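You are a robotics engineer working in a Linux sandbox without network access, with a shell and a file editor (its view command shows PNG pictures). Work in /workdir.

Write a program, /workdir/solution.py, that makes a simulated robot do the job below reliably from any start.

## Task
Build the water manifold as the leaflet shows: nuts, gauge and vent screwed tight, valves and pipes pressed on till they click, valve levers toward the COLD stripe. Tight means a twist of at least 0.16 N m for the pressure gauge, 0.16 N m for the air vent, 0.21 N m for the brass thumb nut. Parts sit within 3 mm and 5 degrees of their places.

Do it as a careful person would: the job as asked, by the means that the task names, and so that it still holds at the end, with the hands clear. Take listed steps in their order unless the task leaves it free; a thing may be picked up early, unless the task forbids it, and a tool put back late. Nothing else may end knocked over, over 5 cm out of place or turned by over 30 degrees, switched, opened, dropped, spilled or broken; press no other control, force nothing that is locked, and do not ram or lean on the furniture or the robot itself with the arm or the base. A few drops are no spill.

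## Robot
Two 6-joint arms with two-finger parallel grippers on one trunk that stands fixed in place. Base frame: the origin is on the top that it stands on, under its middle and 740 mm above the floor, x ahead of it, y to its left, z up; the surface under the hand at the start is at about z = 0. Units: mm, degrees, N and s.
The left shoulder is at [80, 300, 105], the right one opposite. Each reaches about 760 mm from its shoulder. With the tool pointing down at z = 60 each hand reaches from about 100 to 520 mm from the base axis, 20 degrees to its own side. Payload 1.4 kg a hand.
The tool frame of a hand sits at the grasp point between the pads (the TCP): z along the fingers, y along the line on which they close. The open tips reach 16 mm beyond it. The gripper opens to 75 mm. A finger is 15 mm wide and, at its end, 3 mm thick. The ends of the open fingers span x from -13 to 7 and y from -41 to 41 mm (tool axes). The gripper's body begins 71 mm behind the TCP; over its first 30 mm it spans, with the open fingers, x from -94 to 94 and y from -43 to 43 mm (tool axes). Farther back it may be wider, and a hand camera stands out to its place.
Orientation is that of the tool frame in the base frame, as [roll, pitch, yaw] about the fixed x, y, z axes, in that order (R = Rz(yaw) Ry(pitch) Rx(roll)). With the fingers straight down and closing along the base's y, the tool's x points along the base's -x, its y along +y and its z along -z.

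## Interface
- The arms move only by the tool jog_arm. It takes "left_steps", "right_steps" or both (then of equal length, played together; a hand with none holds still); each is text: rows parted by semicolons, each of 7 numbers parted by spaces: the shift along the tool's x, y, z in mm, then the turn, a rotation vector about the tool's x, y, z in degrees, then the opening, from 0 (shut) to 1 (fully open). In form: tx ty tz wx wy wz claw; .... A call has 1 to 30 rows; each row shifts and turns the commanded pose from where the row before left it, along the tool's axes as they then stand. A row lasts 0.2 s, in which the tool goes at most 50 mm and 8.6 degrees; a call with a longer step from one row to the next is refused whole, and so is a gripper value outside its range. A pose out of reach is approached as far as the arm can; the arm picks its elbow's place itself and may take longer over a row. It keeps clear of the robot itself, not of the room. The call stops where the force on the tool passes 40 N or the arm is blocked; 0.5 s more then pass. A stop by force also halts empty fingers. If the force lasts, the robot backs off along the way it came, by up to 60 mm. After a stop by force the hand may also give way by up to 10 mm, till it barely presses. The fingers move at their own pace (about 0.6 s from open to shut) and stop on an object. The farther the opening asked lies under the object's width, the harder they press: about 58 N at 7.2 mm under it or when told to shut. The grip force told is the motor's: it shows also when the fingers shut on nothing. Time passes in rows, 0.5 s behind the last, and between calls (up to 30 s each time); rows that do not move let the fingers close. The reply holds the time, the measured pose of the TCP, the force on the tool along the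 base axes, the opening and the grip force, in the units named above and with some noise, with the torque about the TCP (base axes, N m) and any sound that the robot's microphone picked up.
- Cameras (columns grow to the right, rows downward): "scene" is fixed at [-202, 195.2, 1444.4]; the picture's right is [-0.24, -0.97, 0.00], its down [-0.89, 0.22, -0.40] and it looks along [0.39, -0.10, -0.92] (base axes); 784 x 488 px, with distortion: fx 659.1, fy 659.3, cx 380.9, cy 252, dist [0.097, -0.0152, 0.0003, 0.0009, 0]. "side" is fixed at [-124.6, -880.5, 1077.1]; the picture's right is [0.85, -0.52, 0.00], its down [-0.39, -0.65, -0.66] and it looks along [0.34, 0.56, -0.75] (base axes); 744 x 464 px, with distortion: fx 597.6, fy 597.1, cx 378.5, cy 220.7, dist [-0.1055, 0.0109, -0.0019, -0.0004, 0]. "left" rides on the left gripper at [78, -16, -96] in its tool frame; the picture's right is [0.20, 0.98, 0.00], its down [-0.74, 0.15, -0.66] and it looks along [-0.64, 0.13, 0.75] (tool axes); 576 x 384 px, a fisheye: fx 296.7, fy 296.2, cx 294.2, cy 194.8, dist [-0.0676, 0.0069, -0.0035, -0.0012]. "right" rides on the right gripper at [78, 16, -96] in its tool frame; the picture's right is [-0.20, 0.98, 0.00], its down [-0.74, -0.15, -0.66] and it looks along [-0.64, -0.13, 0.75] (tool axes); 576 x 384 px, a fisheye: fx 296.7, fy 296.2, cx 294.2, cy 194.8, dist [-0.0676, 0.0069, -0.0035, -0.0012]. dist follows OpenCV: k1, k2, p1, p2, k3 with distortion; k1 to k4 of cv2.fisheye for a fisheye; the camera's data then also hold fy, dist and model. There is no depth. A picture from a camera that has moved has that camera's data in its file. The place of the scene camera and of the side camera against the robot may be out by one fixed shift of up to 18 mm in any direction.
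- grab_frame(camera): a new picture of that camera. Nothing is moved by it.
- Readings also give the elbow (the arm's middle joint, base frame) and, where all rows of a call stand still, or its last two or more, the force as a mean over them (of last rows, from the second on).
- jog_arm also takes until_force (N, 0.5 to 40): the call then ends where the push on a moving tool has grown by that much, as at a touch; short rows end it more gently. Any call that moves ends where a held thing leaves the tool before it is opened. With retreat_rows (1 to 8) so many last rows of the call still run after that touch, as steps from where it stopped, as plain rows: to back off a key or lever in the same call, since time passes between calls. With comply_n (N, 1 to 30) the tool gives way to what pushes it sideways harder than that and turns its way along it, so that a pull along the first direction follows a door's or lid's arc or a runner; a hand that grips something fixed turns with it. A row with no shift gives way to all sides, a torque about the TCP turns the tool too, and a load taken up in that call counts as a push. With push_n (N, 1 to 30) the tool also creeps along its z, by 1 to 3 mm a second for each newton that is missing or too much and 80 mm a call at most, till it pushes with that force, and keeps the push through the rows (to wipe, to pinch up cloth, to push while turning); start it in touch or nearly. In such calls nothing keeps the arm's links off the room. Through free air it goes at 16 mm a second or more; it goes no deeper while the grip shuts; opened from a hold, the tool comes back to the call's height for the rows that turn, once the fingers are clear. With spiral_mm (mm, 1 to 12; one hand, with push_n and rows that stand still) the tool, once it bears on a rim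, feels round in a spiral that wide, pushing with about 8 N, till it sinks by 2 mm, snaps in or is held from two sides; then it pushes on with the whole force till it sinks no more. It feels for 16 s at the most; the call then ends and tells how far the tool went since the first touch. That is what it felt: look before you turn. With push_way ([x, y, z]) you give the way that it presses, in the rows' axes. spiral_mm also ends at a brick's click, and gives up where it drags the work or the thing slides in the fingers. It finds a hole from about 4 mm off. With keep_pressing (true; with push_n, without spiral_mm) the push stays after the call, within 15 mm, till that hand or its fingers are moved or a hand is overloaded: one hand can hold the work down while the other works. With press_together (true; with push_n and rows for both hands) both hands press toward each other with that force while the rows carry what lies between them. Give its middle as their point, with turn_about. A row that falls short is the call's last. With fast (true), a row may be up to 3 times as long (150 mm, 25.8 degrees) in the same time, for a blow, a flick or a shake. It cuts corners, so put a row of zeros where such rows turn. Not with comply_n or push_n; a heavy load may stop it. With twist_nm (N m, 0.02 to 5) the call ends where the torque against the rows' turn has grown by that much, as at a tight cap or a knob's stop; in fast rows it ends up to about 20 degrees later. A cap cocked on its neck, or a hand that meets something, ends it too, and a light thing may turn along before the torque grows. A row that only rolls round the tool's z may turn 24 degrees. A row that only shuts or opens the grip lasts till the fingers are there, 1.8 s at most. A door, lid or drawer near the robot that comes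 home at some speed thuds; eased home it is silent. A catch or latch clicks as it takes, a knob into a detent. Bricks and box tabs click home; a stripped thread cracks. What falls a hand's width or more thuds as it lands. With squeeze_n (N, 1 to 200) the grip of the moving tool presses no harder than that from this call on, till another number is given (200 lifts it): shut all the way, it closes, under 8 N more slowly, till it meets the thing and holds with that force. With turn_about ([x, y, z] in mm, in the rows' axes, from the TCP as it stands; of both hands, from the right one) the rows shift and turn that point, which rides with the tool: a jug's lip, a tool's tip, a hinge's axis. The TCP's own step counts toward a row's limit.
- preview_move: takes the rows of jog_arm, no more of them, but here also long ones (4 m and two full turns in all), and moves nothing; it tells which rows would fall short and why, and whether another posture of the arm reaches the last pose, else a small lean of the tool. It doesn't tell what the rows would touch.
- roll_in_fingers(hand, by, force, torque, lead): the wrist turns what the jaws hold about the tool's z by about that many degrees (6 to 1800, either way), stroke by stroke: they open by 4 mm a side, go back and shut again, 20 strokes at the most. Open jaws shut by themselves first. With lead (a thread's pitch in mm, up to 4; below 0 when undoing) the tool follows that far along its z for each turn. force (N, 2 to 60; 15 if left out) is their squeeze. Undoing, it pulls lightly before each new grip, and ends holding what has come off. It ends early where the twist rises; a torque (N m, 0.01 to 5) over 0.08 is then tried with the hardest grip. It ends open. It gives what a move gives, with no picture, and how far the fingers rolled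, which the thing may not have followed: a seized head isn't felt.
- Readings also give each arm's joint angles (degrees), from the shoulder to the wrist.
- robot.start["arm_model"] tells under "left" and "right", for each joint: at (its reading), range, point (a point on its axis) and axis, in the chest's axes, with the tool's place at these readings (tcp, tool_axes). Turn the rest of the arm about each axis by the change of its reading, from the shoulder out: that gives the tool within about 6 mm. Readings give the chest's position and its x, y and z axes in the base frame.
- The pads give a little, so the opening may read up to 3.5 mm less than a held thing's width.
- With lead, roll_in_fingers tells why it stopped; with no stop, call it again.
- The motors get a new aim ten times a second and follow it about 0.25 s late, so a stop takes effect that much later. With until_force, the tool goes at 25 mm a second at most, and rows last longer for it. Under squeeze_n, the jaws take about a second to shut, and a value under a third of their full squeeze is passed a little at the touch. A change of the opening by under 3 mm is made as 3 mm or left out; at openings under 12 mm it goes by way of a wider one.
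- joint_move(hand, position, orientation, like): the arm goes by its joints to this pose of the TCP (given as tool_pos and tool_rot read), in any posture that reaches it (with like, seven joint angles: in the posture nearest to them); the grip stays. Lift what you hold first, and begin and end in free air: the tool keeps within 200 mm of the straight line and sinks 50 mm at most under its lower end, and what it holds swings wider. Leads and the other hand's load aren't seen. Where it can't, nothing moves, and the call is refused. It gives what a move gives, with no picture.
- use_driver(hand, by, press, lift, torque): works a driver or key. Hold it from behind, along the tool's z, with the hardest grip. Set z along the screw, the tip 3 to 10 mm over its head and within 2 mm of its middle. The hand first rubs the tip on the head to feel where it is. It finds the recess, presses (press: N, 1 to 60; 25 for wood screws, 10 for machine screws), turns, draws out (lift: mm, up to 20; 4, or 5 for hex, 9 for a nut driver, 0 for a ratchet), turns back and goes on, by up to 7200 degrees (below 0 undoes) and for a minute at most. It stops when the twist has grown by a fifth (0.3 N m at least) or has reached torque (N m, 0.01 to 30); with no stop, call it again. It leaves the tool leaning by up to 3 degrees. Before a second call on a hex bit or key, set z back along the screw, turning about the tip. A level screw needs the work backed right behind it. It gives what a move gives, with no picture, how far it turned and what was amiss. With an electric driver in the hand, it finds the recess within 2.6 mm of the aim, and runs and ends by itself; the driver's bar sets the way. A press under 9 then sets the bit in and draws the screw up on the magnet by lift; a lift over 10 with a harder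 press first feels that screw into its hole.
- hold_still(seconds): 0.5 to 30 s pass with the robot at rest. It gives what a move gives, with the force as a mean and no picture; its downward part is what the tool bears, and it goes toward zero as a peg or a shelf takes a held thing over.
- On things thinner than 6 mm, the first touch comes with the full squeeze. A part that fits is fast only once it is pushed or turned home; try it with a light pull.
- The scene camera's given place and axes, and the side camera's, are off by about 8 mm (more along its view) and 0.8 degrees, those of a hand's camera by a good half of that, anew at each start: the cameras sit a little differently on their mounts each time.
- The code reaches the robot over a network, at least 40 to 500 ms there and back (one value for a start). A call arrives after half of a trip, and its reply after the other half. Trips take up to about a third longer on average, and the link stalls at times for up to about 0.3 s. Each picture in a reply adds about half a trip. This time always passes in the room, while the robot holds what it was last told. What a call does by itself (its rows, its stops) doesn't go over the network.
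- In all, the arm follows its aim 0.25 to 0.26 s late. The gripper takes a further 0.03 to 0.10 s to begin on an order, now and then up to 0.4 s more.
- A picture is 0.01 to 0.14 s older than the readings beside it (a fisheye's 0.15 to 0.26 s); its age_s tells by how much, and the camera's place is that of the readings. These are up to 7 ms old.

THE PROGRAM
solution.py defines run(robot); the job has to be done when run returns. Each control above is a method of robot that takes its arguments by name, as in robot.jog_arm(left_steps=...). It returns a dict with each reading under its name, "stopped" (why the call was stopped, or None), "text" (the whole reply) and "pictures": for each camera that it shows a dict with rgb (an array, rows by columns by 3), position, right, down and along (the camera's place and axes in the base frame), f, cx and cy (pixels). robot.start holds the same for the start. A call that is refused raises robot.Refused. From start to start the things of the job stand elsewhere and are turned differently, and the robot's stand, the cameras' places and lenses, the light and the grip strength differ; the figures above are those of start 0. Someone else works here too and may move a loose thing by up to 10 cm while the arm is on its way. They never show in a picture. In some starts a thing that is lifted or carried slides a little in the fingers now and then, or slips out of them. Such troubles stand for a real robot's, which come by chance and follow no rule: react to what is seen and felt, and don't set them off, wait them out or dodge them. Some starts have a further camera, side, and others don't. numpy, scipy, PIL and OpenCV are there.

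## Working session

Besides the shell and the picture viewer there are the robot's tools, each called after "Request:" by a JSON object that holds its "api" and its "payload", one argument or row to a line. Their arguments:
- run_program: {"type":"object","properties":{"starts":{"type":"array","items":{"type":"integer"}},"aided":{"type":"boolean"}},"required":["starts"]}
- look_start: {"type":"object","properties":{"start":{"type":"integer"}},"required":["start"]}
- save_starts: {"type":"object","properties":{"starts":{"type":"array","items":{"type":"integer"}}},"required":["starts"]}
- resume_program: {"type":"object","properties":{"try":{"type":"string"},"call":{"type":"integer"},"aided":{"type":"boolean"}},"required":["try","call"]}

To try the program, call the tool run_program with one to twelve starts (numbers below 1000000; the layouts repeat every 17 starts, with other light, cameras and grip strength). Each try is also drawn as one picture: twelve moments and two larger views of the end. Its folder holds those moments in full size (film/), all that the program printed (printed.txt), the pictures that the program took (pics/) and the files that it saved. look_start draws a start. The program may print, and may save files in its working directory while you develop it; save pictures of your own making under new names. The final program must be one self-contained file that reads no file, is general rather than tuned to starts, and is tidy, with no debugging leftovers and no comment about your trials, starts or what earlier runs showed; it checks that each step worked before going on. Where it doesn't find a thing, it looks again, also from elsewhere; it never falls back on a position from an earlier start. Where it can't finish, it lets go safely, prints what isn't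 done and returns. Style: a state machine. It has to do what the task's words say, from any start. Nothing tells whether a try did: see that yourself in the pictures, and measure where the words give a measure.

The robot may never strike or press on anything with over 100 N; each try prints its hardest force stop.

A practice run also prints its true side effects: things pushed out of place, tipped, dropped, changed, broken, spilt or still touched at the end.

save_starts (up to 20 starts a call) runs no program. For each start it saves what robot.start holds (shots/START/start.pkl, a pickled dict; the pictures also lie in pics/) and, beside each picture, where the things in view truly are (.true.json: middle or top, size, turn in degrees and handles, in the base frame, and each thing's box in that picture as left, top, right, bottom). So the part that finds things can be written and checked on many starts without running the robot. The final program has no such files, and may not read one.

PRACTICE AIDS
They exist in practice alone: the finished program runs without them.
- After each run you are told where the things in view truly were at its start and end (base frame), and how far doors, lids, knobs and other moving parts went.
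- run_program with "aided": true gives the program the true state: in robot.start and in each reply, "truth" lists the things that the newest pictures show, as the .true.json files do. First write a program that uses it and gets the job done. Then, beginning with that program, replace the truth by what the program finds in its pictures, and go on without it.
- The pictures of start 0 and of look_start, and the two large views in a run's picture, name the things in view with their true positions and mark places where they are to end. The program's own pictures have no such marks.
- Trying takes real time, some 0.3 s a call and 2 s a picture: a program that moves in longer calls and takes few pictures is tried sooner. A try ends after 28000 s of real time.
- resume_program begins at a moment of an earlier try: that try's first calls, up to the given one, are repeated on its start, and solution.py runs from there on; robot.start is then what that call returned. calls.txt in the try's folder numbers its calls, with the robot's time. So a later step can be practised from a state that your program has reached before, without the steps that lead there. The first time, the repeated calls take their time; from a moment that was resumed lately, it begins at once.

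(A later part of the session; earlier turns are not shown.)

```bash
cd /workdir; cat tools/brief.sh; cat exp/lab.py
```

```text
#!/bin/bash
# brief.sh RUN_start : condensed log
grep -v -E "feel |seat \[|Setback in state|^\[[0-9]+\] RECOVER|Not done|SEARCH|CARRY|CHECK|CALIBRATE|RISE|CHART|cpu [0-9]+$|! \['screw_down|ENTER|FASTEN|  stock|stroke lag [0-2]\.[0-9] off \[-?[0-2]\.[0-9], -?[0-2]\.[0-9]" runs/$1/say.txt | sed -E 's/; the commanded pose is now the measured one//; s/stopped in row ([0-9]+) \((left|right) hand\): the torque grew.*/TW\1/; s/plate \[[^]]*\] -?[0-9.]+$//; s/ +/ /g; s/([0-9])\.[0-9]([],])/\1\2/g; s/, /,/g; s/.twist_nm.: //; s/9999+8//' | cut -c1-${2:-130}


import pickle, os, re, traceback, resource
np.set_printoptions(precision=1,suppress=True,linewidth=200)
NOW=[0.0]; TRUTH=[None]; PICS=[0]; JOB=[None]
def say(*a):
    with open('say.txt','a') as f: f.write(f'[{NOW[0]:.0f}] '+' '.join(map(str,a))+'\n')
def put(name,e):
    with open(name+'.pkl','ab') as f: pickle.dump(e,f)
def remark(r): return [l for l in (r.get('text') or '').split('\n') if l and not l.startswith(('left_','right_','chest','time_s')) and 'joints allow' not in l]
def startno():
    m=re.search(r'start(\d+)',os.getcwd()); return int(m.group(1)) if m else int(os.environ.get('START',0))
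def after(cls,name):
    def deco(f):
        old=getattr(cls,name)
        def new(s,*a,**k):
            r=old(s,*a,**k); f(s,r,*a,**k); return r
        setattr(cls,name,new)
    return deco
def r1(x): return np.round(np.asarray(x,float),1).tolist()
def caller():
    return [f.name for f in traceback.extract_stack()[:-2] if f.name not in ('new','run','<module>','play','steer','wrapped','logged')][-5:]
@after(Hand,'note')
def _(s,_r,reply):
    NOW[0]=reply['time_s']; rm=remark(reply)
    put('trace',dict(hand=s.name,aim=s.aim,q=s.q,tool=s.tool,opening=s.opening,r={k[len(s.name)+1:]:v for k,v in reply.items() if k.startswith(s.name)},t=NOW[0],text=rm,stopped=reply['stopped'],by=caller()))
    if reply['stopped'] or any('heard' in l for l in rm): say('   !',caller()[-3:],' | '.join(rm)[:160])
LAST=[None]
def flush():
    if LAST[0] is not None: put('log',LAST[0]); LAST[0]=None
def picture(s):
    if not s.rested: s.play([s.aim])
    g=s.robot.grab_frame(camera=s.name); p=g['pictures'][s.name]; TRUTH[0]=g.get('truth') or TRUTH[0]; flush(); PICS[0]+=1; B=JOB[0].bench; h=JOB[0].crew.hold
    LAST[0]=dict(n=PICS[0],tag=' '.join(caller()[-3:]),hand=s.name,pic=p,q=s.q,slack=s.slack,width=s.width,truth=TRUTH[0],tool=s.tool,mount=s.mount,tone=s.tone,t=NOW[0],bodies=[],
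        chart=np.array([B.chart.seen,B.chart.wood,B.chart.ridges,B.chart.stood_on],np.float16),errors=JOB[0].calibration and JOB[0].calibration.state,plate=B.plate,rack=B.rack,loose=[(x.kind.name,x.pose,x.quality,x.hole) for x in B.loose],steps=[(x.placed,x.fast,x.turned) for x in B.steps],hold=h and (h.part.kind.name,h.grasp,h.score),step=JOB[0].step and B.steps.index(JOB[0].step))
    return p
Hand.picture=picture
KINDS=[PLATE,CLAMP,NUT,GAUGE,VENT,*BARS.values(),*VALVES.values(),*PIPES.values()]
_fit=fit; FITS=[]
def fit(view,solids,T,*a,**k):
    f=_fit(view,solids,T,*a,**k); name=next((k.name for k in KINDS if k.solids is solids),'assembly'); FITS.append((name,round(f.score,2),f.count)); del FITS[:-4]
    if LAST[0] and view.rgb is LAST[0]['pic']['rgb']: LAST[0]['bodies'].append((name,f.pose,f.score,f.count))
    return f
def logged(name):
    old=getattr(Job,name)
    def wrapped(s):
        c=time.process_time(); JOB[0]=s
        if name not in ('choose','search'): say(name.upper(),(f'{s.bench.steps.index(s.step)}:{s.step.kind.name}' if s.step else ''),(r1(s.part.centre),round(float(s.part.quality),2)) if s.part and name in ('pick','inspect') else '')
        try: return old(s)
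        except Exception as e:
            say('  ##',type(e).__name__,e,'' if isinstance(e,Setback) else traceback.format_exc()); raise
        finally:
            if time.process_time()-c>8 and not os.environ.get('START'): say('   cpu',round(time.process_time()-c))
    setattr(Job,name,wrapped)
for _s in State:
    if _s is not State.END: logged(_s.name.lower())
@after(Calibration,'update')
def _(s,r,hand,q,slack,view,found):
    if not r or found.score<.75: say('   calib',hand.name,r,round(found.score,2))
@after(Job,'chart_anew')
def _(s,r): say('   plate',r1(s.calibration.state[24:]),'errors',r1(s.calibration.state[:24])); stock(s.bench)
def stock(B): say('   stock',', '.join(f'{p.kind.name} {p.centre.round().astype(int).tolist()} {p.quality:.2f}' for p in B.loose if not p.hole),'| rack',B.rack is not None)
@after(Job,'search')
def _(s,r):
    say('SEARCH',s.crew.busy.name,'lacking',[k.name for k in KINDS[1:] if s.bench.lacking(k,SURE)>0],'->',r.name)
    if r is not State.CHOOSE or not any(s.bench.lacking(k,SURE)>0 for k in KINDS[1:]): stock(s.bench)
@after(Route,'pick')
def _(s,r,busy):
    if r: t=s.part.askew(r[1])@r[2]@s.kind.grips[r[3]]; say('   route',r[0].name,'grip',r[3],'skew'*int(r[1].any()) and r1(r[1]),'tilt',round(tilt_of(t)),'finish',round(min(s.finish[r[0]][r[3]],999)),'onward',round(min(s.onward[r[0]][r[3]],999)))
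@after(Route,'put')
def _(s,r,*a,**k):
    if r[0] is not None: say('   stop at',r1(r[0][0][:3,3]))
_feel=Crew.feel
def feel(s,view):
    g=s.hold.grasp; _feel(s,view); m=s.hold.part.kind.middle; say(f'   #{PICS[0]} feel {s.hold.score:.2f}',r1(apply(s.hold.grasp,m)-apply(g,m)),r1(untwist(s.hold.grasp@inv(g))[3:]))
Crew.feel=feel
@after(Crew,'take')
def _(s,r,hand,part,*a): say(f'   #{PICS[0]} took q{part.quality:.2f}',r1(part.centre),'width',hand.width,'F',r1(hand.reading('wrist_force')))
@after(Fitter,'sight_seat')
def _(s,r,view,step): say(f'   #{PICS[0]} seat',FITS[-2 if step.carrier else -1:],r1(untwist(inv(s.bench.plate@step.seat)@r)))
@after(Fitter,'see_placed')
def _(s,r,step):
    say(f'   placed? fit {r[0].fit.score:.2f} n{r[0].fit.count} share {r[0].share:.2f} vis {r[0].visible:.2f}',r1(r[1]),'turned',round(step.turned),'fast',step.fast)
    if TRUTH[0]:
        P=[t for t in TRUTH[0] if 'backplate' in t['name']]; ts=[t for t in TRUTH[0] if step.kind.name.split()[-1] in t['name']]
        if P and ts:
            c=apply(s.bench.plate@step.seat,step.kind.middle); t=min(ts,key=lambda t:norm(c-t['centre'])); T=shift(*P[0]['centre'][:2])@turn('z',P[0]['yaw'])
            say('   truth',t['name'],r1(apply(inv(T),t['centre'])),round(wrap(t['yaw']-P[0]['yaw'])),t['tilt'],t['foot_top_z'],'plate',P[0]['centre'][:2],P[0]['yaw'])
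@after(Groping,'missed')
def _(s,r,offset):
    c=JOB[0].crew; say('   peck',r1(FOOT[0]),'tilt',round(tilt_of(c.hold.hand.tool)),'F',r1(c.hold.hand.reading('wrist_force')))
FOOT=[None]
@after(Fitter,'foot')
def _(s,r,seat): FOOT[0]=r
@after(Fitter,'lay')
def _(s,r,step,seat): say('   laid',r,r1(FOOT[0]))
@after(Hand,'exert')
def _(s,r,forces,point,**k): say('   exert',round(-forces[-1][2]),'tool',r1(s.tool[:3,3]),'F',r1(s.reading('wrist_force')))
@after(Fitter,'press')
def _(s,r,step,seat): say('   pressed',step.fast,r1(s.foot(seat)))
@after(Fitter,'thumb')
def _(s,r,step): say('   thumbed',step.fast)
@after(Fitter,'screw_on')
def _(s,r,step,seat): say('   screwed on',s.hold.span,r1(s.foot(seat)))
@after(Fitter,'best_strokes')
def _(s,r,step): say('   strokes',r[0].name,'tilt',round(tilt_of(r[1])),'span',r[3])
@after(Hand,'sweep')
def _(s,r,tools,push=0,**k):
    if push: say('   stroke lag',round(wrap(heading(s.tool[:3,1])-heading(tools[-1][:3,1])),1),'off',r1((s.tool-tools[-1])[:3,3]),'w',s.width,'turned',round(JOB[0].step.turned),'M',s.reading('moment')[2],k,(r or '')[:60])
@after(Hand,'anchor')
def _(s,r): say('   anchor',s.adrift)
@after(Job,'finish')
def _(s,r): flush(); say('END cpu',round(time.process_time()),'MB',resource.getrusage(0).ru_maxrss//1024,'pics',PICS[0])
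```

```bash
cd /workdir && cat src/07_recognition.py src/08_bench.py
```

```text
# ------------------------------------------------------------------------------- recognition

def square(size):
    return np.ones((size, size), np.uint8)


def shoulder_range(places):
    return np.minimum(*(norm(places[..., :2] - shoulder(side)[:2]) for side in SIDE.values()))


def in_workspace(places):
    return (places[..., 0] > 20) & (shoulder_range(places) < 740) & (shoulder_range(places) > 80)


class Evidence:
    """For each colour, how much each pixel of a view speaks for or against a part being there."""

    def __init__(self, view):
        chances = view.chances.copy()
        brass = cv2.add(view.chances[..., BRASS], view.chances[..., COPPER] // 2)
        chances[..., BRASS] = cv2.morphologyEx(brass, cv2.MORPH_CLOSE, square(5))
        chances[..., RED:COPPER] = cv2.dilate(chances[..., RED:COPPER], square(3))
        chances = chances / np.float32(255)
        self.view, self.wood = view, chances[..., WOOD]
        self.votes = 1.4 * chances - 0.4 - 0.6 * self.wood[..., None] * (1 - chances)
        self.votes[..., GREY] += 0.5 * self.wood + 0.3 * chances[..., BLACK]
        shade = sigmoid((view.tone[2] - 0.7 - np.log(view.rgb[..., 1] + np.float32(4))) / 0.1)
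        self.votes[..., BLACK] = np.maximum(self.votes[..., BLACK], 1.2 * shade * self.wood - 1)
        self.open = view.inside(np.moveaxis(np.indices(self.wood.shape)[::-1], 0, -1), 1)
        self.hide(~self.open | view.mask(view.cover, 4))
        self.uncovered, self.raw_votes = self.open.copy(), self.votes.copy()

    def hide(self, mask):
        self.open &= ~mask
        self.votes[mask] = 0

    def show(self, mask):
        """Counts pixels again whose known bodies are in fact covered by a part."""
        mask = mask & self.uncovered
        self.open |= mask
        self.votes[mask] = self.raw_votes[mask]

    def explain(self, bodies):
        """Sets aside the colours of known bodies, but not those of what may lie on them."""
        mask = self.view.mask(bodies, 2)
        self.open &= ~mask
        self.votes[mask] = self.votes[mask].clip(0)
        for colour in range(GREY, COPPER + 1):
            own = [([solid for solid in solids if solid.colour == colour], T) for solids, T in bodies]
            self.votes[self.view.mask(own, 3), colour] = 0

    def seeds(self, colour, reach):
        """Pixel places spread over the patches of one colour that lie on the table within reach."""
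        patch = (self.votes[..., colour] > 0.2).astype(np.uint8)
        if colour in (BLACK, GREY):
            patch = cv2.morphologyEx(cv2.morphologyEx(patch, cv2.MORPH_CLOSE, square(3)), cv2.MORPH_OPEN, square(3))
        _, labels, stats, centres = cv2.connectedComponentsWithStats(patch)
        sizes = norm(self.view.on_level(centres, 15.0) - self.view.eye) / self.view.focal[0]
        found = []
        for k in np.flatnonzero(stats[1:, 4] * sizes[1:] ** 2 > (80 if colour in NAMES else 150)) + 1:
            pixels = np.argwhere(labels == k)[:, ::-1].astype(np.float32)
            count = int(len(pixels) * sizes[k] ** 2 / 900)
            found.append(centres[k])
            if 1 < count < min(9, len(pixels)):
                cv2.setRNGSeed(0)
                found += list(cv2.kmeans(pixels, count, None, (3, 8, 1.0), 1, cv2.KMEANS_PP_CENTERS)[2])
        found = np.array(found, float).reshape(-1, 2)
        places = self.view.on_level(found, 15.0)
        return found[(self.view.rays(found)[:, 2] < -0.3) & in_workspace(places)
                     & (norm(places - self.view.eye) < reach)]

    def weigh(self, kind, poses, offsets=np.zeros((1, 2)), most=220):
        """For each pose and each shift in the picture: the area that speaks for it, shows, and faces us."""
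        step = slice(None, None, max(1, len(kind.skin.points) // most))
        skin, view = kind.skin, self.view
        points = apply(poses, skin.points[step])
        facing = (skin.normals[step] @ np.swapaxes(poses[:, :3, :3], 1, 2) * unit(view.eye - points)).sum(-1)
        weights = np.maximum(facing, 0) * skin.areas[step] * step.step
        if kind.radius < 50:
            ways = (apply(inv(poses), [view.eye])[:, 0] - kind.middle) @ Skin.WAYS.T
            weights *= np.array([skin.exposed(int(way))[step] for way in ways.argmax(1)])
        uv = (view.project(points)[:, None] + offsets[:, None] + 0.5).astype(np.int32)
        rows, columns = np.clip(uv[..., 1], 0, len(self.open) - 1), np.clip(uv[..., 0], 0, self.open.shape[1] - 1)
        votes = (self.votes[rows, columns, skin.colours[step]] * weights[:, None]).sum(-1)
        return votes, (self.open[rows, columns] * weights[:, None]).sum(-1), weights.sum(-1)

    def guess(self, kind, seed, mark, rest):
        """The best pose of one rest that puts a mark near a seed, its votes, and their share of its area."""
        upright = abs(rest[2, 2]) > 0.99
        yaws = np.arange(0, 1 if kind.round and upright else 180 if kind is CLAMP else 360, kind.yaw_step)
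        poses = turn("z", yaws) @ rest
        marks = apply(poses, [mark])[:, 0]
        place = self.view.on_level(seed, marks[0, 2])
        poses[:, :3, 3] += place - marks
        stride = 5.0 * self.view.focal[0] / norm(place - self.view.eye)
        for steps in ((-1, 0, 1), (-1.8, -1.2, -0.6, 0, 0.6, 1.2, 1.8)):
            offsets = grid(steps, steps) * stride
            votes, shown, whole = self.weigh(kind, poses, offsets)
            poses, (i, j) = poses[np.argsort(-votes.max(1))[:3]], np.unravel_index(votes.argmax(), votes.shape)
        moved = self.view.on_level(seed + offsets[j], place[2]) - place
        return shift(*moved) @ poses[0], votes[i, j], votes[i, j] / max(shown[i, j], 0.6 * whole[i])

    def on_wood(self, kind, T):
        """Whether a thing is ringed by the table, which the pictures on the leaflet are not."""
        around = self.view.project(ring(kind.radius + 12, 0, 36, apply(T, kind.middle)))
        known = self.view.inside(around) & (sample(self.open.astype(np.uint8), around[None])[0] > 0)
        return known.sum() < 10 or sample(self.wood, around[None])[0, known].mean() > 0.3


class Sighting:
    """A part's fitted pose in a view, and how well the colours there bear it out."""

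    def __init__(self, evidence, kind, found):
        self.kind, self.fit, self.pose = kind, found, found.pose
        self.centre = apply(found.pose, kind.middle)
        self.support, shown, whole = (float(x.flat[0]) for x in evidence.weigh(kind, found.pose[None], most=600))
        self.visible, self.share = shown / whole, self.support / max(shown, 0.5 * whole)
        nearness = min(1.0, (240 / norm(self.centre - evidence.view.eye)) ** 0.7)
        self.refuted = self.visible > 0.6 and self.share < 0.15 - 1.2 * (1 - nearness)
        self.quality = found.score * np.clip(self.share / 0.55, 0, 1) * min(1.0, 0.3 + self.visible) * nearness

    @property
    def worth(self):
        return self.support * self.fit.score ** 2

    @property
    def clear(self):
        return self.share > 0.38 and self.fit.score > 0.45

    def confirms(self, part):
        """Whether this is a known part for sure. One that has just been set down needs less to show for it."""
        distance = norm(self.centre - part.centre)
        if part.handled and distance < 7:
            return self.share > 0.38 and self.fit.score > 0.36
        return self.share > 0.42 and self.fit.score > 0.6 and (part.kind is not CLAMP or distance < 7)


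def examine(evidence, kind, T, others=(), reaches=(10, 6, 3, 2)):
    """Fits a loose part's outline from a rough pose."""
    height, lean = (5.0, 8.0) if kind in (CLAMP, VENT, GAUGE) else (2.5, 3.0)
    prior = belief(T, (25, 25, height), (lean, lean, 15))
    return Sighting(evidence, kind, fit(evidence.view, kind.solids, T, prior, others, reaches))


def fit_plate(view, solids, T):
    """Fits the plate, with what is on it, from a pose that may be a few centimetres off."""
    poses, offsets = T @ turn("z", np.arange(-8, 9, 2.0)), grid(*[np.arange(-48, 49, 4.0)] * 2)
    votes = Evidence(view).weigh(PLATE, poses, offsets, 300)[0]
    i, j = np.unravel_index(votes.argmax(), votes.shape)
    T = shift(*(view.on_level(view.project(T[:3, 3]) + offsets[j], T[2, 3]) - T[:3, 3])) @ poses[i]
    return fit(view, solids, T, belief(T, 30, 6), reaches=(25, 14, 8, 5, 3, 2, 2))


def recognise(evidence, kinds, others=(), reach=2500.0, reaches=(8, 5, 3, 2)):
    """All parts of these kinds that a view shows, the clearest first. They are hidden in the evidence."""
    tried, sightings = [], []
    for colour in sorted({colour for kind in kinds for colour, _ in kind.marks}):
        for seed in evidence.seeds(colour, reach):
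            guesses = [(kind, *evidence.guess(kind, seed, mark, rest)) for kind in kinds
                       for c, mark in kind.marks if c == colour for rest in kind.rests]
            for kind, T, _, _ in sorted((g for g in guesses if g[3] > 0.25), key=lambda g: -g[2])[:3]:
                if not any(kind is other and max(gap(T, pose)) < 6 for other, pose in tried):
                    tried.append((kind, T))
                    sightings.append(examine(evidence, kind, T, others, reaches))
    found = []
    for sighting in sorted(sightings, key=lambda s: -s.worth):
        sighting = Sighting(evidence, sighting.kind, sighting.fit)
        if sighting.clear and evidence.on_wood(sighting.kind, sighting.pose):
            found.append(sighting)
            evidence.hide(evidence.view.mask([(sighting.kind.solids, sighting.pose)], 2))
    return found


def spot_plate(views):
    """The plate's rough pose from the view that shows it best, or None."""
    found = [sighting for view in views for sighting in recognise(Evidence(view), [PLATE])]
    return levelled(max(found, key=lambda sighting: sighting.worth).pose) if found else None


# --------------------------------------------------------------------- what is on the table

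CHART_STEP = 4
CHART = np.dstack([map_places()[::CHART_STEP, ::CHART_STEP], np.zeros(np.array(MAP_SHAPE) // CHART_STEP)])
OWN_SPACE = (CHART[..., 0] < 440) & (np.abs(CHART[..., 1]) < 390)
SURE = 0.45
LOOK_NOISE = np.diag([0.8, 0.8, 0.8, 0.4, 0.4, 0.4]) ** 2


def merged(*estimates):
    """The pose and the information that several pairs of pose and information come to."""
    base = estimates[0][0]
    total = sum(information for _, information in estimates)
    pull = sum(information @ untwist(inv(base) @ T) for T, information in estimates)
    return base @ twist(np.linalg.solve(total + 1e-3 * np.eye(6), pull)), total


@dataclass(eq=False)
class Part:
    """A loose part, and what the looks since it last moved have told about its pose.

    Where the last look had it sunk into the table, it is the arm that is off by as much.
    """
    kind: Kind
    pose: np.ndarray
    quality: float = 0.0
    hole: tuple = None
    failures: int = 0
    sunk: float = 0.0
    handled: bool = False
    information: np.ndarray = field(default_factory=lambda: np.zeros((6, 6)))

    @property
    def centre(self):
        return apply(self.pose, self.kind.middle)

    @property
    def body(self):
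        return self.kind.solids, self.pose

    def askew(self, skew):
        """The pose to which fingers that come a little askew, by this rotation vector, turn the part."""
        pose = turned_about(self.centre, skew) @ self.pose
        lowest = [apply(T, self.kind.hull)[:, 2].min() for T in (self.pose, pose)]
        return shift(z=0.6 * (lowest[0] - lowest[1])) @ pose

    def move(self, pose, quality):
        self.pose, self.quality, self.sunk, self.information = pose, quality, 0.0, np.zeros((6, 6))

    def turn_by(self, symmetry):
        """Describes the same place of the part in another of its equal frames."""
        R = np.kron(np.eye(2), symmetry[:3, :3])
        R[:3, 3:] = np.radians(np.cross(symmetry[:3, 3], symmetry[:3, :3].T).T)
        self.pose, self.information = self.pose @ symmetry, R.T @ self.information @ R

    def turn_toward(self, pose, frames):
        self.turn_by(min(frames, key=lambda S: gap(self.pose @ S, pose)[1]))

    def update(self, sighting):
        kind, pose, told = self.kind, sighting.pose, sighting.fit.information
        estimates = [(pose, told @ np.linalg.inv(np.eye(6) + LOOK_NOISE @ told) + belief(pose, 30, 15))]
        distance, angle = gap(self.pose, pose)
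        if distance < 7 and angle < 14:
            estimates.append((self.pose, 0.3 * self.information))
        else:
            self.quality = 0.0
        pose, self.information = merged(*estimates)
        rest, level = kind.resting(pose)
        if level:
            pose = merged((pose, self.information), (rest, belief(rest, (1e3, 1e3, 1.5), (0.3, 0.3, 1e3))))[0]
        self.sunk = max(0.0, -apply(pose, kind.hull)[:, 2].min())
        self.pose, self.quality = shift(z=self.sunk) @ pose, max(self.quality, sighting.quality)

    def clashes_with(self, other):
        """Whether this part and another one, or a sighting, claim the same room."""
        if CLAMP in (self.kind, other.kind) and NUT in (self.kind, other.kind):
            return False
        mine = apply(self.pose, self.kind.middle + 0.6 * (self.kind.hull - self.kind.middle))
        theirs = apply(other.pose, other.kind.middle + 0.6 * (other.kind.hull - other.kind.middle))
        return norm(mine[:, None] - theirs).min() < 5


@dataclass(frozen=True)
class Joint:
    """How a part goes onto its seat. Heights are those of its foot above the seat.

    Out of line it first touches at the height entry; within the radius play it slips on. Led to the
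    height probe, it is felt to be on if it gets below the height caught. A part that is laid is
    pushed by its bias along the plate's x, so that clamps stay off the coloured bands of the bars.
    A thread takes so many degrees and so much travel, and is then tried with a twist well over tight.
    """
    way: str
    entry: float
    probe: float
    caught: float
    play: float
    twist: float = 0.0
    degrees: float = 1.0
    travel: float = 0.0
    bias: float = 0.0


@dataclass(eq=False)
class Step:
    """One part of the leaflet. It is placed once the part is on its seat, and done once it is fast."""
    panel: int
    kind: Kind
    seat: np.ndarray
    joint: Joint
    carrier: "Step" = None
    placed: bool = False
    fast: bool = False
    done: bool = False
    failures: int = 0
    fastenings: int = 0
    turned: float = 0.0

    @property
    def rise(self):
        """How high the part still stands above its seat, by the turns that it has had."""
        return 0.0 if self.fast else self.joint.travel * max(1 - self.turned / self.joint.degrees, 0.0)

    def solids(self):
        return [solid.placed(self.seat) for solid in self.kind.solids]


def leaflet():
    rows, ends = ((RED, BAR_Y), (BLUE, -BAR_Y)), (-SADDLE_X, SADDLE_X)
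    bars = {colour: Step(2, BARS[colour], shift(0, y, 13.7), Joint("lay", 27, 11, 19.5, 2.0, bias=0.6))
            for colour, y in rows}
    clamps = [Step(3, CLAMP, shift(x, 0, 41.8), Joint("lay", 25, 11, 16.5, 1.3, bias=2.5 * np.sign(x))) for x in ends]
    nuts = [Step(4, NUT, shift(x, 0, 53.8), Joint("screw", 13, 4, 8.2, 1.3, 0.36, 2190, 7.4)) for x in ends]
    nipple = Joint("screw", 11.5, 1, 8.6, 1.8, 0.4, 1068, 4.4)
    fittings = [Step(5, kind, shift(NIPPLE_X, y, 48), nipple, bars[colour])
                for kind, (colour, y) in zip((VENT, GAUGE), rows)]
    valves = [Step(6 + (colour == BLUE), VALVES[colour], shift(x, y, 48), Joint("press", 19.5, 7, 13.5, 2.5),
                   bars[colour]) for colour, y in rows for x in STUB_XS]
    pipes = [Step(8, PIPES[valve.kind.solids[1].colour], shift(z=35) @ valve.seat, Joint("press", 21, 8, 13.5, 1.5),
                  valve) for valve in valves]
    return [*bars.values(), *clamps, *nuts, *fittings, *valves, *pipes]


class Chart:
    """Where the table has been seen to be bare, where it is blocked, and where a look may be worthwhile."""

    def __init__(self):
        self.seen, self.wood, self.ridges = np.zeros((3, *CHART.shape[:2]))
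        self.stood_on = np.zeros(CHART.shape[:2], bool)
        self.interest = 1.0 * in_workspace(CHART)

    def note(self, view, bodies, weight=1.0):
        uv = view.project(CHART)
        shows = view.inside(uv, 8) & (sample(view.mask(bodies + view.cover, 5).astype(np.uint8), uv) == 0)
        trust = weight * shows * (unit(view.eye - CHART)[..., 2] - 0.35).clip(0)
        mm = view.focal[0] / max(view.eye[2], 250)
        light = np.log(cv2.GaussianBlur(view.rgb[..., 1].astype(np.float32), (0, 0), 1.8 * mm) + 4)
        grooves = cv2.morphologyEx(light, cv2.MORPH_BLACKHAT, square(2 * round(7 * mm) + 1))
        self.seen += trust
        self.wood += trust * (view.colours(uv)[..., WOOD] > 0.5)
        self.ridges += trust * sample(cv2.GaussianBlur(np.minimum(grooves, 0.4), (0, 0), 5.5 * mm), uv)
        self.interest *= 1 - 0.9 * shows * sight_value(view.eye, CHART)

    def mark(self, bodies):
        """Notes that what hides the table here is no wall, and forgets what has been taken for the table."""
        fresh = (grown(height_map(bodies), 20)[::CHART_STEP, ::CHART_STEP] > 0) & ~self.stood_on
        self.seen[fresh] = self.wood[fresh] = self.ridges[fresh] = 0
        self.stood_on |= fresh

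    def bare(self):
        known = self.stood_on | (self.seen > 0)
        return known & (self.wood >= 0.6 * self.seen) & (self.ridges <= 0.07 * self.seen)

    def blocked(self):
        """The leaflet, the walls and any other wide stretch that is not seen to be table."""
        other = (~OWN_SPACE & ~self.stood_on & (self.wood <= 0.6 * self.seen)).astype(np.uint8)
        return cv2.morphologyEx(cv2.morphologyEx(other, cv2.MORPH_CLOSE, square(3)), cv2.MORPH_OPEN, square(7)) > 0

    def walls(self):
        """Heights of what blocks the table. They rise away from the robot, as a leaning leaflet does."""
        blocked = self.blocked()
        total = np.cumsum(blocked, 0)
        run = total - np.maximum.accumulate(np.where(blocked, 0, total), 0)
        heights = np.where(blocked, 40 + 1.7 * run * CHART_STEP * CELL, 0)
        return np.kron(heights, np.ones((CHART_STEP, CHART_STEP))).astype(np.float32)

    def wonder(self, place, radius):
        """Makes a look round a place worthwhile."""
        self.interest = np.maximum(self.interest, np.exp(-norm(CHART[..., :2] - place[:2]) / radius))


class Bench:
    """The plate with what has been built on it, the rack and the loose parts."""

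    def __init__(self):
        self.plate, self.rack, self.loose, self.steps = None, None, [], leaflet()
        self.chart, self.dropped, self.mishaps = Chart(), set(), []

    def assembly(self, without=()):
        """The solids of the plate and of all that is on it, in the plate's frame."""
        return PLATE.solids + [solid for step in self.steps if step.placed and step not in without
                               for solid in step.solids]

    def built(self, without=()):
        return [] if self.plate is None else [(self.assembly(without), self.plate)]

    def bodies(self, without=()):
        rack = [] if self.rack is None else [(RACK_WOOD, self.rack)]
        return self.built(without) + rack + [part.body for part in self.loose if part not in without]

    def heights(self, without=()):
        """The height map of all but some loose parts or a step."""
        return np.maximum(height_map(self.bodies(without)), self.chart.walls())

    def parts(self, kind):
        return [part for part in self.loose if part.kind is kind]

    def lacking(self, kind, quality=0.0):
        """How many more parts of a kind are needed than have been seen that well."""
        return (sum(step.kind is kind and not step.placed for step in self.steps)
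                - sum(part.quality >= quality for part in self.parts(kind)))

    def lose(self, part):
        self.loose.remove(part)
        self.chart.wonder(part.centre, 110)

    def drop(self, kind, place):
        self.dropped.add(kind)
        self.chart.wonder(place, 130)

    def on_plate(self, part):
        return (np.abs(apply(inv(self.plate), part.centre)[:2]) < (185, 95)).all()

    def absorb(self, view, reach):
        """Brings the known parts within reach of a view up to date, adds new ones, and returns both."""
        self.dropped = {kind for kind in self.dropped if self.lacking(kind, SURE) > 0}
        evidence = Evidence(view)
        if self.dropped or any(self.on_plate(part) and not part.hole for part in self.loose):
            evidence.explain(self.built())
        else:
            evidence.hide(view.mask(self.built(), 3))
        seen, doubted = self.find_rack(evidence, reach), {}
        for part in sorted((part for part in self.loose if not part.hole), key=lambda part: -part.kind.radius):
            if self.on_plate(part):
                evidence.show(view.mask([part.body], 2))
            sighting = Sighting(evidence, part.kind, Fit(part.pose, None))
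            if sighting.visible > 0.3 and norm(part.centre - view.eye) < reach + part.kind.radius:
                sighting = examine(evidence, part.kind, part.pose, self.bodies([part]))
                if not sighting.confirms(part):
                    doubted[part] = sighting
                    continue
                part.update(sighting)
                seen.append(part)
            evidence.hide(view.mask([part.body], 3))
        others = self.built() + [part.body for part in seen]
        needed = [step.kind for step in self.steps if not step.placed]
        pipes = [kind for kind in PIPES.values() if kind in self.dropped or kind in (part.kind for part in doubted)]
        for kinds in (BARS.values(), SMALL_KINDS + pipes):
            for sighting in recognise(evidence, [kind for kind in kinds if kind in needed], others, reach):
                seen += self.admit(sighting, doubted)
        for part, sighting in doubted.items():
            if part in self.loose and part not in seen:
                if sighting.refuted:
                    self.lose(part)
                elif sighting.clear and sighting.quality > 0.6 * part.quality:
                    part.update(sighting)
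                    seen.append(part)
        self.chart.mark(self.bodies([part for part in self.loose if part.quality < SURE and not part.hole]))
        self.chart.note(view, self.bodies())
        return [part for part in seen if part in self.loose]

    def admit(self, sighting, doubted):
        """Takes in a newly recognised part, unless one that has been seen better is in its place."""
        rivals = [part for part in self.loose if part.clashes_with(sighting)]
        if any(part.quality > 1.2 * sighting.quality and not (part in doubted and doubted[part].refuted)
               for part in rivals):
            return []
        if any(step.placed and Part(step.kind, self.plate @ step.seat).clashes_with(sighting) for step in self.steps):
            return []
        part = next((part for part in rivals if part.kind is sighting.kind), Part(sighting.kind, sighting.pose))
        self.loose = [other for other in self.loose if other not in rivals] + [part]
        before = part.pose
        part.move(sighting.pose, 0.0)
        part.update(sighting)
        if part.handled:
            part.turn_toward(before, part.kind.likenesses)
        return [part]

    def find_top(self, part):
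        """Settles which side is the top of a clamp, nut or pipe, which look the same either way up.

        A clamp that is found on its edge has tipped off its nearest neighbour, with its top away from that.
        """
        top, ways = part.pose[:3, 2], [other.centre - part.centre for other in self.loose if other is not part]
        tipped = part.kind is CLAMP and not part.handled and abs(top[2]) < 0.5 and ways
        if part.kind in (CLAMP, NUT, *PIPES.values()) and (top @ min(ways, key=norm) > 0 if tipped else top[2] < -0.5):
            part.turn_by(part.kind.over)

    def find_rack(self, evidence, reach):
        """Places the rack by the pipes that are still in it, and returns these if they are seen."""
        racked = [part for part in self.loose if part.hole]
        holes = RACK_HOLES if self.rack is None else tuple(sorted(part.hole for part in racked))
        if not holes:
            return []
        kind, view, sighting = rack_kind(holes), evidence.view, None
        others = self.built() + [part.body for part in self.loose if not part.hole]
        if self.rack is not None:
            sighting = Sighting(evidence, kind, Fit(self.rack, None))
            if sighting.visible > 0.4 and norm(self.rack[:3, 3] - view.eye) < reach + 80:
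                prior = belief(self.rack, (15, 15, 2), (0.5, 0.5, 2))
                sighting = Sighting(evidence, kind, fit(view, kind.solids, self.rack, prior, others, (10, 6, 3, 2)))
            elif racked[0].quality > 0:
                evidence.hide(view.mask([part.body for part in racked], 4))
                return []
        if sighting is None or sighting.fit.count == 0 or sighting.share < 0.2:
            if sighting is not None and sighting.fit.count and sighting.refuted and racked[0].quality > 0:
                self.chart.wonder(self.rack[:3, 3], 110)
                for part in racked:
                    part.quality = 0.0
            sighting = next((found for found in recognise(evidence, [kind], others, reach + 80)
                             if found.visible > 0.9), None)
        if sighting is None or not sighting.clear:
            return []
        if self.rack is None:
            racked = [Part(PIPES[hole[0]], sighting.pose, hole=hole) for hole in holes]
            self.loose += racked
        self.rack = levelled(sighting.pose)
        for part in racked:
            part.move(self.rack @ shift(*part.hole[1:], 8), max(sighting.quality, SURE))
            part.sunk = -sighting.pose[2, 3]
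        evidence.hide(view.mask([part.body for part in racked], 3))
        return racked
```

```bash
cd /workdir && cat src/12_machine.py
```

```text
# ------------------------------------------------------------------------- the state machine

MOST_SETBACKS, MOST_ROBOT_SECONDS, MOST_REAL_SECONDS = 16, 4300.0, 25000.0
KNOWN_FLOOR, MOST_SKEW, MOST_MISSES = 48.0, 2.4, 3


class State(enum.Enum):
    RISE = "take the hands up"
    CHART = "chart the table with the fixed camera"
    SURVEY = "find the plate"
    CALIBRATE = "look at the plate from all round, to learn where the arms and cameras truly are"
    CHOOSE = "choose the next step of the leaflet and a part for it"
    SEARCH = "look where missing parts may lie"
    INSPECT = "look closely at the chosen part"
    PICK = "take the chosen part"
    CARRY = "take the held part toward its seat, or to a stop on the table for another grip"
    ENTER = "bring the held part onto its seat"
    CHECK = "see that the part is on its seat"
    FASTEN = "screw or press a placed part home"
    ALIGN = "turn a valve's lever to where it belongs"
    RELOCATE = "find the plate again"
    RECOVER = "take stock after a setback"
    FINISH = "put down what is held, take the hands away and tell what is not done"
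    END = "nothing more to do"


class Job:
    """Each state is run by the method of its name, which returns the next state."""

    def __init__(self, robot):
        self.robot, self.crew, self.began = robot, Fitter(robot), time.monotonic()
        self.bench = self.crew.bench
        self.troubles = (Setback, robot.Refused, ValueError, IndexError, cv2.error)
        self.step = self.part = self.route = self.groping = self.attempt = self.calibration = None
        self.overviews, self.shots, self.inspected = [], [], set()
        self.shown_plate, self.charted, self.skew = None, False, 0.0
        self.setbacks = self.searches = self.plans = self.picks = self.misses = 0

    def run(self):
        state = State.RISE
        while state is not State.END:
            try:
                state = getattr(self, state.name.lower())()
            except self.troubles as trouble:
                print(f"Setback in state {state.name}: {trouble}")
                self.setbacks += 1
                state = State.RELOCATE if isinstance(trouble, Astray) else State.RECOVER
            if state is not State.END and self.exhausted():
                state = State.FINISH

    def exhausted(self):
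        return (self.setbacks > MOST_SETBACKS or time.monotonic() - self.began > MOST_REAL_SECONDS
                or self.crew.busy.reply["time_s"] > MOST_ROBOT_SECONDS)

    def nearest_hands(self, place):
        return sorted(self.crew.hands,
                      key=lambda hand: norm(place - shoulder(hand.side)) - 60 * (hand is self.crew.busy))

    def rise(self):
        crew = self.crew
        self.overviews = [crew.overview(self.robot.start["pictures"]["scene"])]
        for hand in crew.hands:
            hand.follow([hand.q, raised(hand.q, 35), PARKED], lambda postures: True)
        return State.CHART

    def chart(self):
        crew, self.charted = self.crew, True
        self.overviews.append(crew.overview(self.robot.grab_frame(camera="scene")["pictures"]["scene"]))
        for view in self.overviews:
            self.bench.chart.note(view, [], 5.0)
        self.bench.plate = self.shown_plate = spot_plate(self.overviews)
        return State.CHOOSE

    def survey(self):
        hand = self.crew.go_exploring()
        if hand is None:
            return self.search_anew()
        view = self.crew.look(hand)
        self.bench.chart.note(view, [])
        self.bench.plate = spot_plate([view])
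        return State.CHOOSE

    def calibrate(self):
        crew, bench, centre = self.crew, self.bench, self.bench.plate[:3, 3]
        hand, *later = [hand for hand in self.nearest_hands(centre) if not hand.calibrated]
        shots, good = [], 0
        for bearing in np.arange(-90, 151, 60) + 25 * self.setbacks:
            if crew.go_and_face([hand], centre, (260, 340, 450), 25, bearing):
                shots.append((hand, hand.picture(), hand.q, hand.slack))
        hand.find_mount([shot[1] for shot in shots])
        if later:
            bench.plate = spot_plate(crew.view_of(*shot) for shot in shots[::2])
            if bench.plate is None:
                raise Setback("the plate is not where it seemed to be")
            self.calibration = Calibration(crew.hands, bench.plate)
        for shot in shots:
            view = crew.view_of(*shot)
            found = fit_plate(view, PLATE.solids, self.calibration.plate)
            good += found.score > 0.66 and self.calibration.update(hand, *shot[2:], view, found)
        if good < 2 and self.setbacks < 2:
            raise Setback(f"the {hand.name} camera does not make out the plate")
        bench.plate, hand.calibrated = self.calibration.plate, True
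        self.shots += shots
        if not later:
            self.chart_anew()
        return State.CHOOSE

    def chart_anew(self):
        """Goes through all pictures so far again, now that it is known from where they were taken."""
        bench = self.bench
        bench.chart = Chart()
        for view in self.overviews:
            if self.shown_plate is not None and gap(self.shown_plate, bench.plate)[0] < 60:
                view.pose = shift(*(bench.plate - self.shown_plate)[:3, 3]) @ view.pose
            bench.chart.note(view, bench.built(), 5.0)
        for shot in self.shots:
            bench.absorb(self.crew.view_of(*shot), 520)
        self.overviews, self.shots, self.setbacks = [], [], 0

    def choose(self):
        bench, todo = self.bench, [step for step in self.bench.steps if not step.done]
        if not self.charted:
            return State.CHART
        if bench.plate is None:
            return State.SURVEY
        if not all(hand.calibrated for hand in self.crew.hands):
            return State.CALIBRATE
        if not todo:
            return State.FINISH
        step = min(todo, key=lambda step: (step.panel, not step.placed, step.failures // 3,
                                           step.kind is VENT, -norm((bench.plate @ step.seat)[:2, 3])))
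        self.step, self.picks = step, self.picks * (step is self.step)
        if step.placed:
            return State.CHECK if step.fast else State.FASTEN
        self.part = min(bench.parts(step.kind), default=None, key=lambda part: (
            part.failures // 2, not bench.on_plate(part), shoulder_range(part.centre) - 200 * part.quality))
        if self.crew.floor > KNOWN_FLOOR and any(bench.lacking(other.kind, SURE) > 0 for other in todo):
            return State.SEARCH
        self.crew.floor = KNOWN_FLOOR
        return State.SEARCH if bench.lacking(step.kind) > 0 else self.fetch()

    def fetch(self):
        part = self.part
        return State.PICK if part.quality >= SURE and part.kind.radius < 100 and not part.failures else State.INSPECT

    def search(self):
        bench, hand = self.bench, self.crew.go_exploring()
        if hand is not None:
            bench.absorb(self.crew.look(hand), 560)
            return State.CHOOSE
        self.crew.floor = KNOWN_FLOOR
        if self.part is not None and (self.part.quality > 0 or not self.part.failures):
            return self.fetch()
        self.part = next((part for part in bench.loose if part not in self.inspected and part.failures < 2
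                          and (part.quality < SURE or bench.lacking(part.kind) < 0)), None)
        return self.search_anew() if self.part is None else State.INSPECT

    def search_anew(self):
        self.searches += 1
        self.bench.chart.interest = 1.0 * in_workspace(CHART)
        return State.CHOOSE if self.searches < 4 else State.FINISH

    def inspect(self):
        crew, bench, part = self.crew, self.bench, self.part
        size = 60 * (part.kind.radius > 100 or part.hole is not None)
        hand = crew.go_and_face(self.nearest_hands(part.centre), part.centre, size + np.array([200, 250, 320, 400]),
                                15 + 12 * (part.failures % 2), 110 * part.failures if part.failures else None)
        if hand is not None and part in bench.absorb(crew.look(hand), 470):
            self.inspected.add(part)
            return State.PICK if part.kind is self.step.kind else State.CHOOSE
        if part not in bench.loose:
            return State.CHOOSE
        if part.failures % 3 == 2 and not part.hole:
            bench.lose(part)
        raise Setback(f"the {part.kind.name} is not made out")

    def pick(self):
        crew, bench, part, kind = self.crew, self.bench, self.part, self.part.kind
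        bench.find_top(part)
        self.route = Route(bench, crew.hands, part, self.step, bold=part.failures > 2)
        choice = self.route.pick(crew.busy)
        if choice is None:
            if part in self.inspected:
                raise Setback(f"there is no way to grip the {kind.name}")
            return State.INSPECT
        hand, skew, symmetry, grip = choice
        aligned, planned = part.pose @ symmetry, part.askew(skew) @ symmetry @ kind.grips[grip]
        self.attempt = hand, planned
        crew.go_above(hand, hovering(hand.arm, planned, top_of(kind, part.pose)),
                      widest_opening(self.route.terrains[hand], planned, kind.widths[grip]))
        seen = part in bench.absorb(crew.look(hand), 240)
        if part not in bench.loose:
            return State.CHOOSE
        if not seen and part not in self.inspected:
            return State.INSPECT
        part.turn_toward(aligned, kind.symmetries)
        tool = part.askew(skew) @ kind.grips[grip]
        terrain = self.route.terrain(hand)
        cramped = pose_costs(terrain, lifted(tool, np.arange(3.0)), kind.widths[grip] - np.array([0, 2, 3]), 0.0,
                             draw_of(part) - 3).min() >= NEVER
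        if cramped or max(gap(tool, planned)) > (16 if self.plans % 5 < 2 else 30):
            self.inspected.add(part)
            self.plans += 1
            if self.plans % 5 == 0:
                raise Setback(f"no planned grip fits the {kind.name}")
            return State.PICK
        self.picks, self.plans = self.picks + 1, 0
        if self.picks % 8 == 0:
            raise Setback(f"the {kind.name} gets no nearer to its seat")
        self.inspected.discard(part)
        crew.take(hand, part, skew, grip, terrain)
        self.groping, self.attempt, self.misses = None, None, MOST_MISSES * skew.any()
        return State.CARRY

    def carry(self):
        crew, hold, step = self.crew, self.crew.hold, self.step
        crew.look(hold.hand)
        unclear = hold.score < 0.3 and self.picks < 3
        stop, symmetry = self.route.put(hold.hand, hold.grasp, hold.width, self.misses < MOST_MISSES and not unclear)
        if symmetry is None:
            crew.let_go()
            raise Setback(f"there is no place to put the {step.kind.name}")
        hold.grasp = hold.grasp @ inv(symmetry)
        if stop is None:
            return State.ENTER
        self.attempt = hold.hand, hold.tool_for(stop[0])
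        crew.set_down(*stop)
        self.attempt = None
        return State.PICK if hold.part.quality >= SURE and not unclear else State.INSPECT

    def enter(self):
        crew, hold, step, joint = self.crew, self.crew.hold, self.step, self.step.joint
        self.misses += 1
        if joint.way == "screw":
            crew.face_thread(step)
        before, tool = hold.grasp, hold.tool_for(self.bench.plate @ step.seat)
        self.attempt = hold.hand, tool
        crew.go_above(hold.hand, leaned(hold.hand.arm, shift(z=joint.entry + 6) @ tool))
        view = crew.look(hold.hand)
        seat, (slid, swung) = crew.sight_seat(view, step), gap(before, hold.grasp)
        if slid > 4 or swung > 6:
            self.groping = self.attempt = None
            return State.CARRY
        if self.groping is None or slid > 1.5:
            self.groping = Groping(joint.play, seat[:3, 3] - view.eye)
        for _ in range(4):
            felt = crew.peck(joint, seat, self.groping)
            if felt is not None:
                if {"lay": crew.lay, "press": crew.press, "screw": crew.screw_on}[joint.way](step, felt):
                    step.placed, self.attempt = True, None
                    crew.release([step])
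                    return State.CHECK
                crew.back_off(joint, hold.tool_for(felt))
        self.attempt = None
        raise Setback(f"the {step.kind.name} does not go onto its seat")

    def check(self):
        bench, step = self.bench, self.step
        sighting, off = self.crew.see_placed(step)
        if sighting.refuted and sighting.fit.score < 0.45:
            step.placed, step.fast, step.turned, step.fastenings, self.part = False, False, 0.0, 0, None
            bench.drop(step.kind, sighting.centre)
            raise Setback(f"the {step.kind.name} is not on its seat")
        if not step.fast:
            return State.FASTEN
        if step.kind in VALVES.values() and abs(off[5]) > MOST_SKEW and step.fastenings < 3:
            self.skew = off[5]
            return State.ALIGN
        return self.tick_off()

    def fasten(self):
        step = self.step
        step.fastenings += 1
        if step.fastenings > 3:
            return self.tick_off()
        (self.crew.screw_down if step.joint.way == "screw" else self.crew.thumb)(step)
        return State.CHECK

    def align(self):
        self.step.fastenings += 1
        self.crew.align(self.step, self.skew)
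        return State.CHECK

    def tick_off(self):
        bench, step = self.bench, self.step
        step.done, self.crew.plate_confirmed, self.part, bench.mishaps = True, False, None, []
        self.setbacks = self.searches = self.picks = 0
        for hand in self.crew.hands:
            hand.arm.wariness = 0.0
        if all(other.placed for other in bench.steps if other.kind is step.kind):
            for surplus in bench.parts(step.kind):
                bench.lose(surplus)
        return State.CHOOSE

    def relocate(self):
        crew, bench, centre = self.crew, self.bench, self.bench.plate[:3, 3]
        hands = [crew.hold.hand] if crew.hold else self.nearest_hands(centre)
        hand = crew.go_and_face(hands, centre, (360, 430, 500), 25, 70 * (self.setbacks - 1))
        if hand is None:
            raise Setback("no camera gets a view of the plate")
        view = crew.look(hand)
        found = max((fit_plate(view, bench.assembly(), T) for T in (bench.plate, spot_plate([view])) if T is not None),
                    key=lambda each: each.score)
        if found.score < 0.42:
            raise Astray("the plate is not made out")
        bench.plate, crew.plate_confirmed = levelled(found.pose), True
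        return State.RECOVER

    def recover(self):
        crew, bench, hold = self.crew, self.bench, self.crew.hold
        for failed in (self.step, self.part):
            if failed is not None:
                failed.failures += 1
        bench.mishaps += [self.attempt] * (self.attempt is not None)
        self.attempt = None
        if hold is not None:
            hold.hand.play([hold.hand.aim], rest=True)
            if not hold.empty:
                self.route = Route(bench, crew.hands, hold.part, self.step)
                return State.CARRY
            bench.drop(hold.part.kind, hold.pose[:3, 3])
            crew.hold = None
            hold.hand.carry(0.0, np.zeros(3))
        if crew.busy.opening == 0:
            crew.busy.relax()
            crew.busy.set_opening(opening_for(crew.busy.width, 15))
        return State.CHOOSE

    def finish(self):
        crew = self.crew
        for action in (self.put_away, crew.let_go, *(functools.partial(crew.park, hand) for hand in crew.hands)):
            try:
                action()
            except self.troubles as trouble:
                print(f"Setback while clearing up: {trouble}")
        undone = [step for step in self.bench.steps if not step.fast]
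        for step in undone:
            print(f"Not done: the {step.kind.name} of panel {step.panel} is not {'fast' if step.placed else 'fitted'}.")
        if not undone:
            print("The manifold is built.")
        return State.END

    def put_away(self):
        hold = self.crew.hold
        if hold is not None and not hold.empty:
            stop, symmetry = self.route.put(hold.hand, hold.grasp, hold.width, seat_allowed=False)
            if stop is not None:
                hold.grasp = hold.grasp @ inv(symmetry)
                self.crew.set_down(*stop)


def run(robot):
    Job(robot).run()
```

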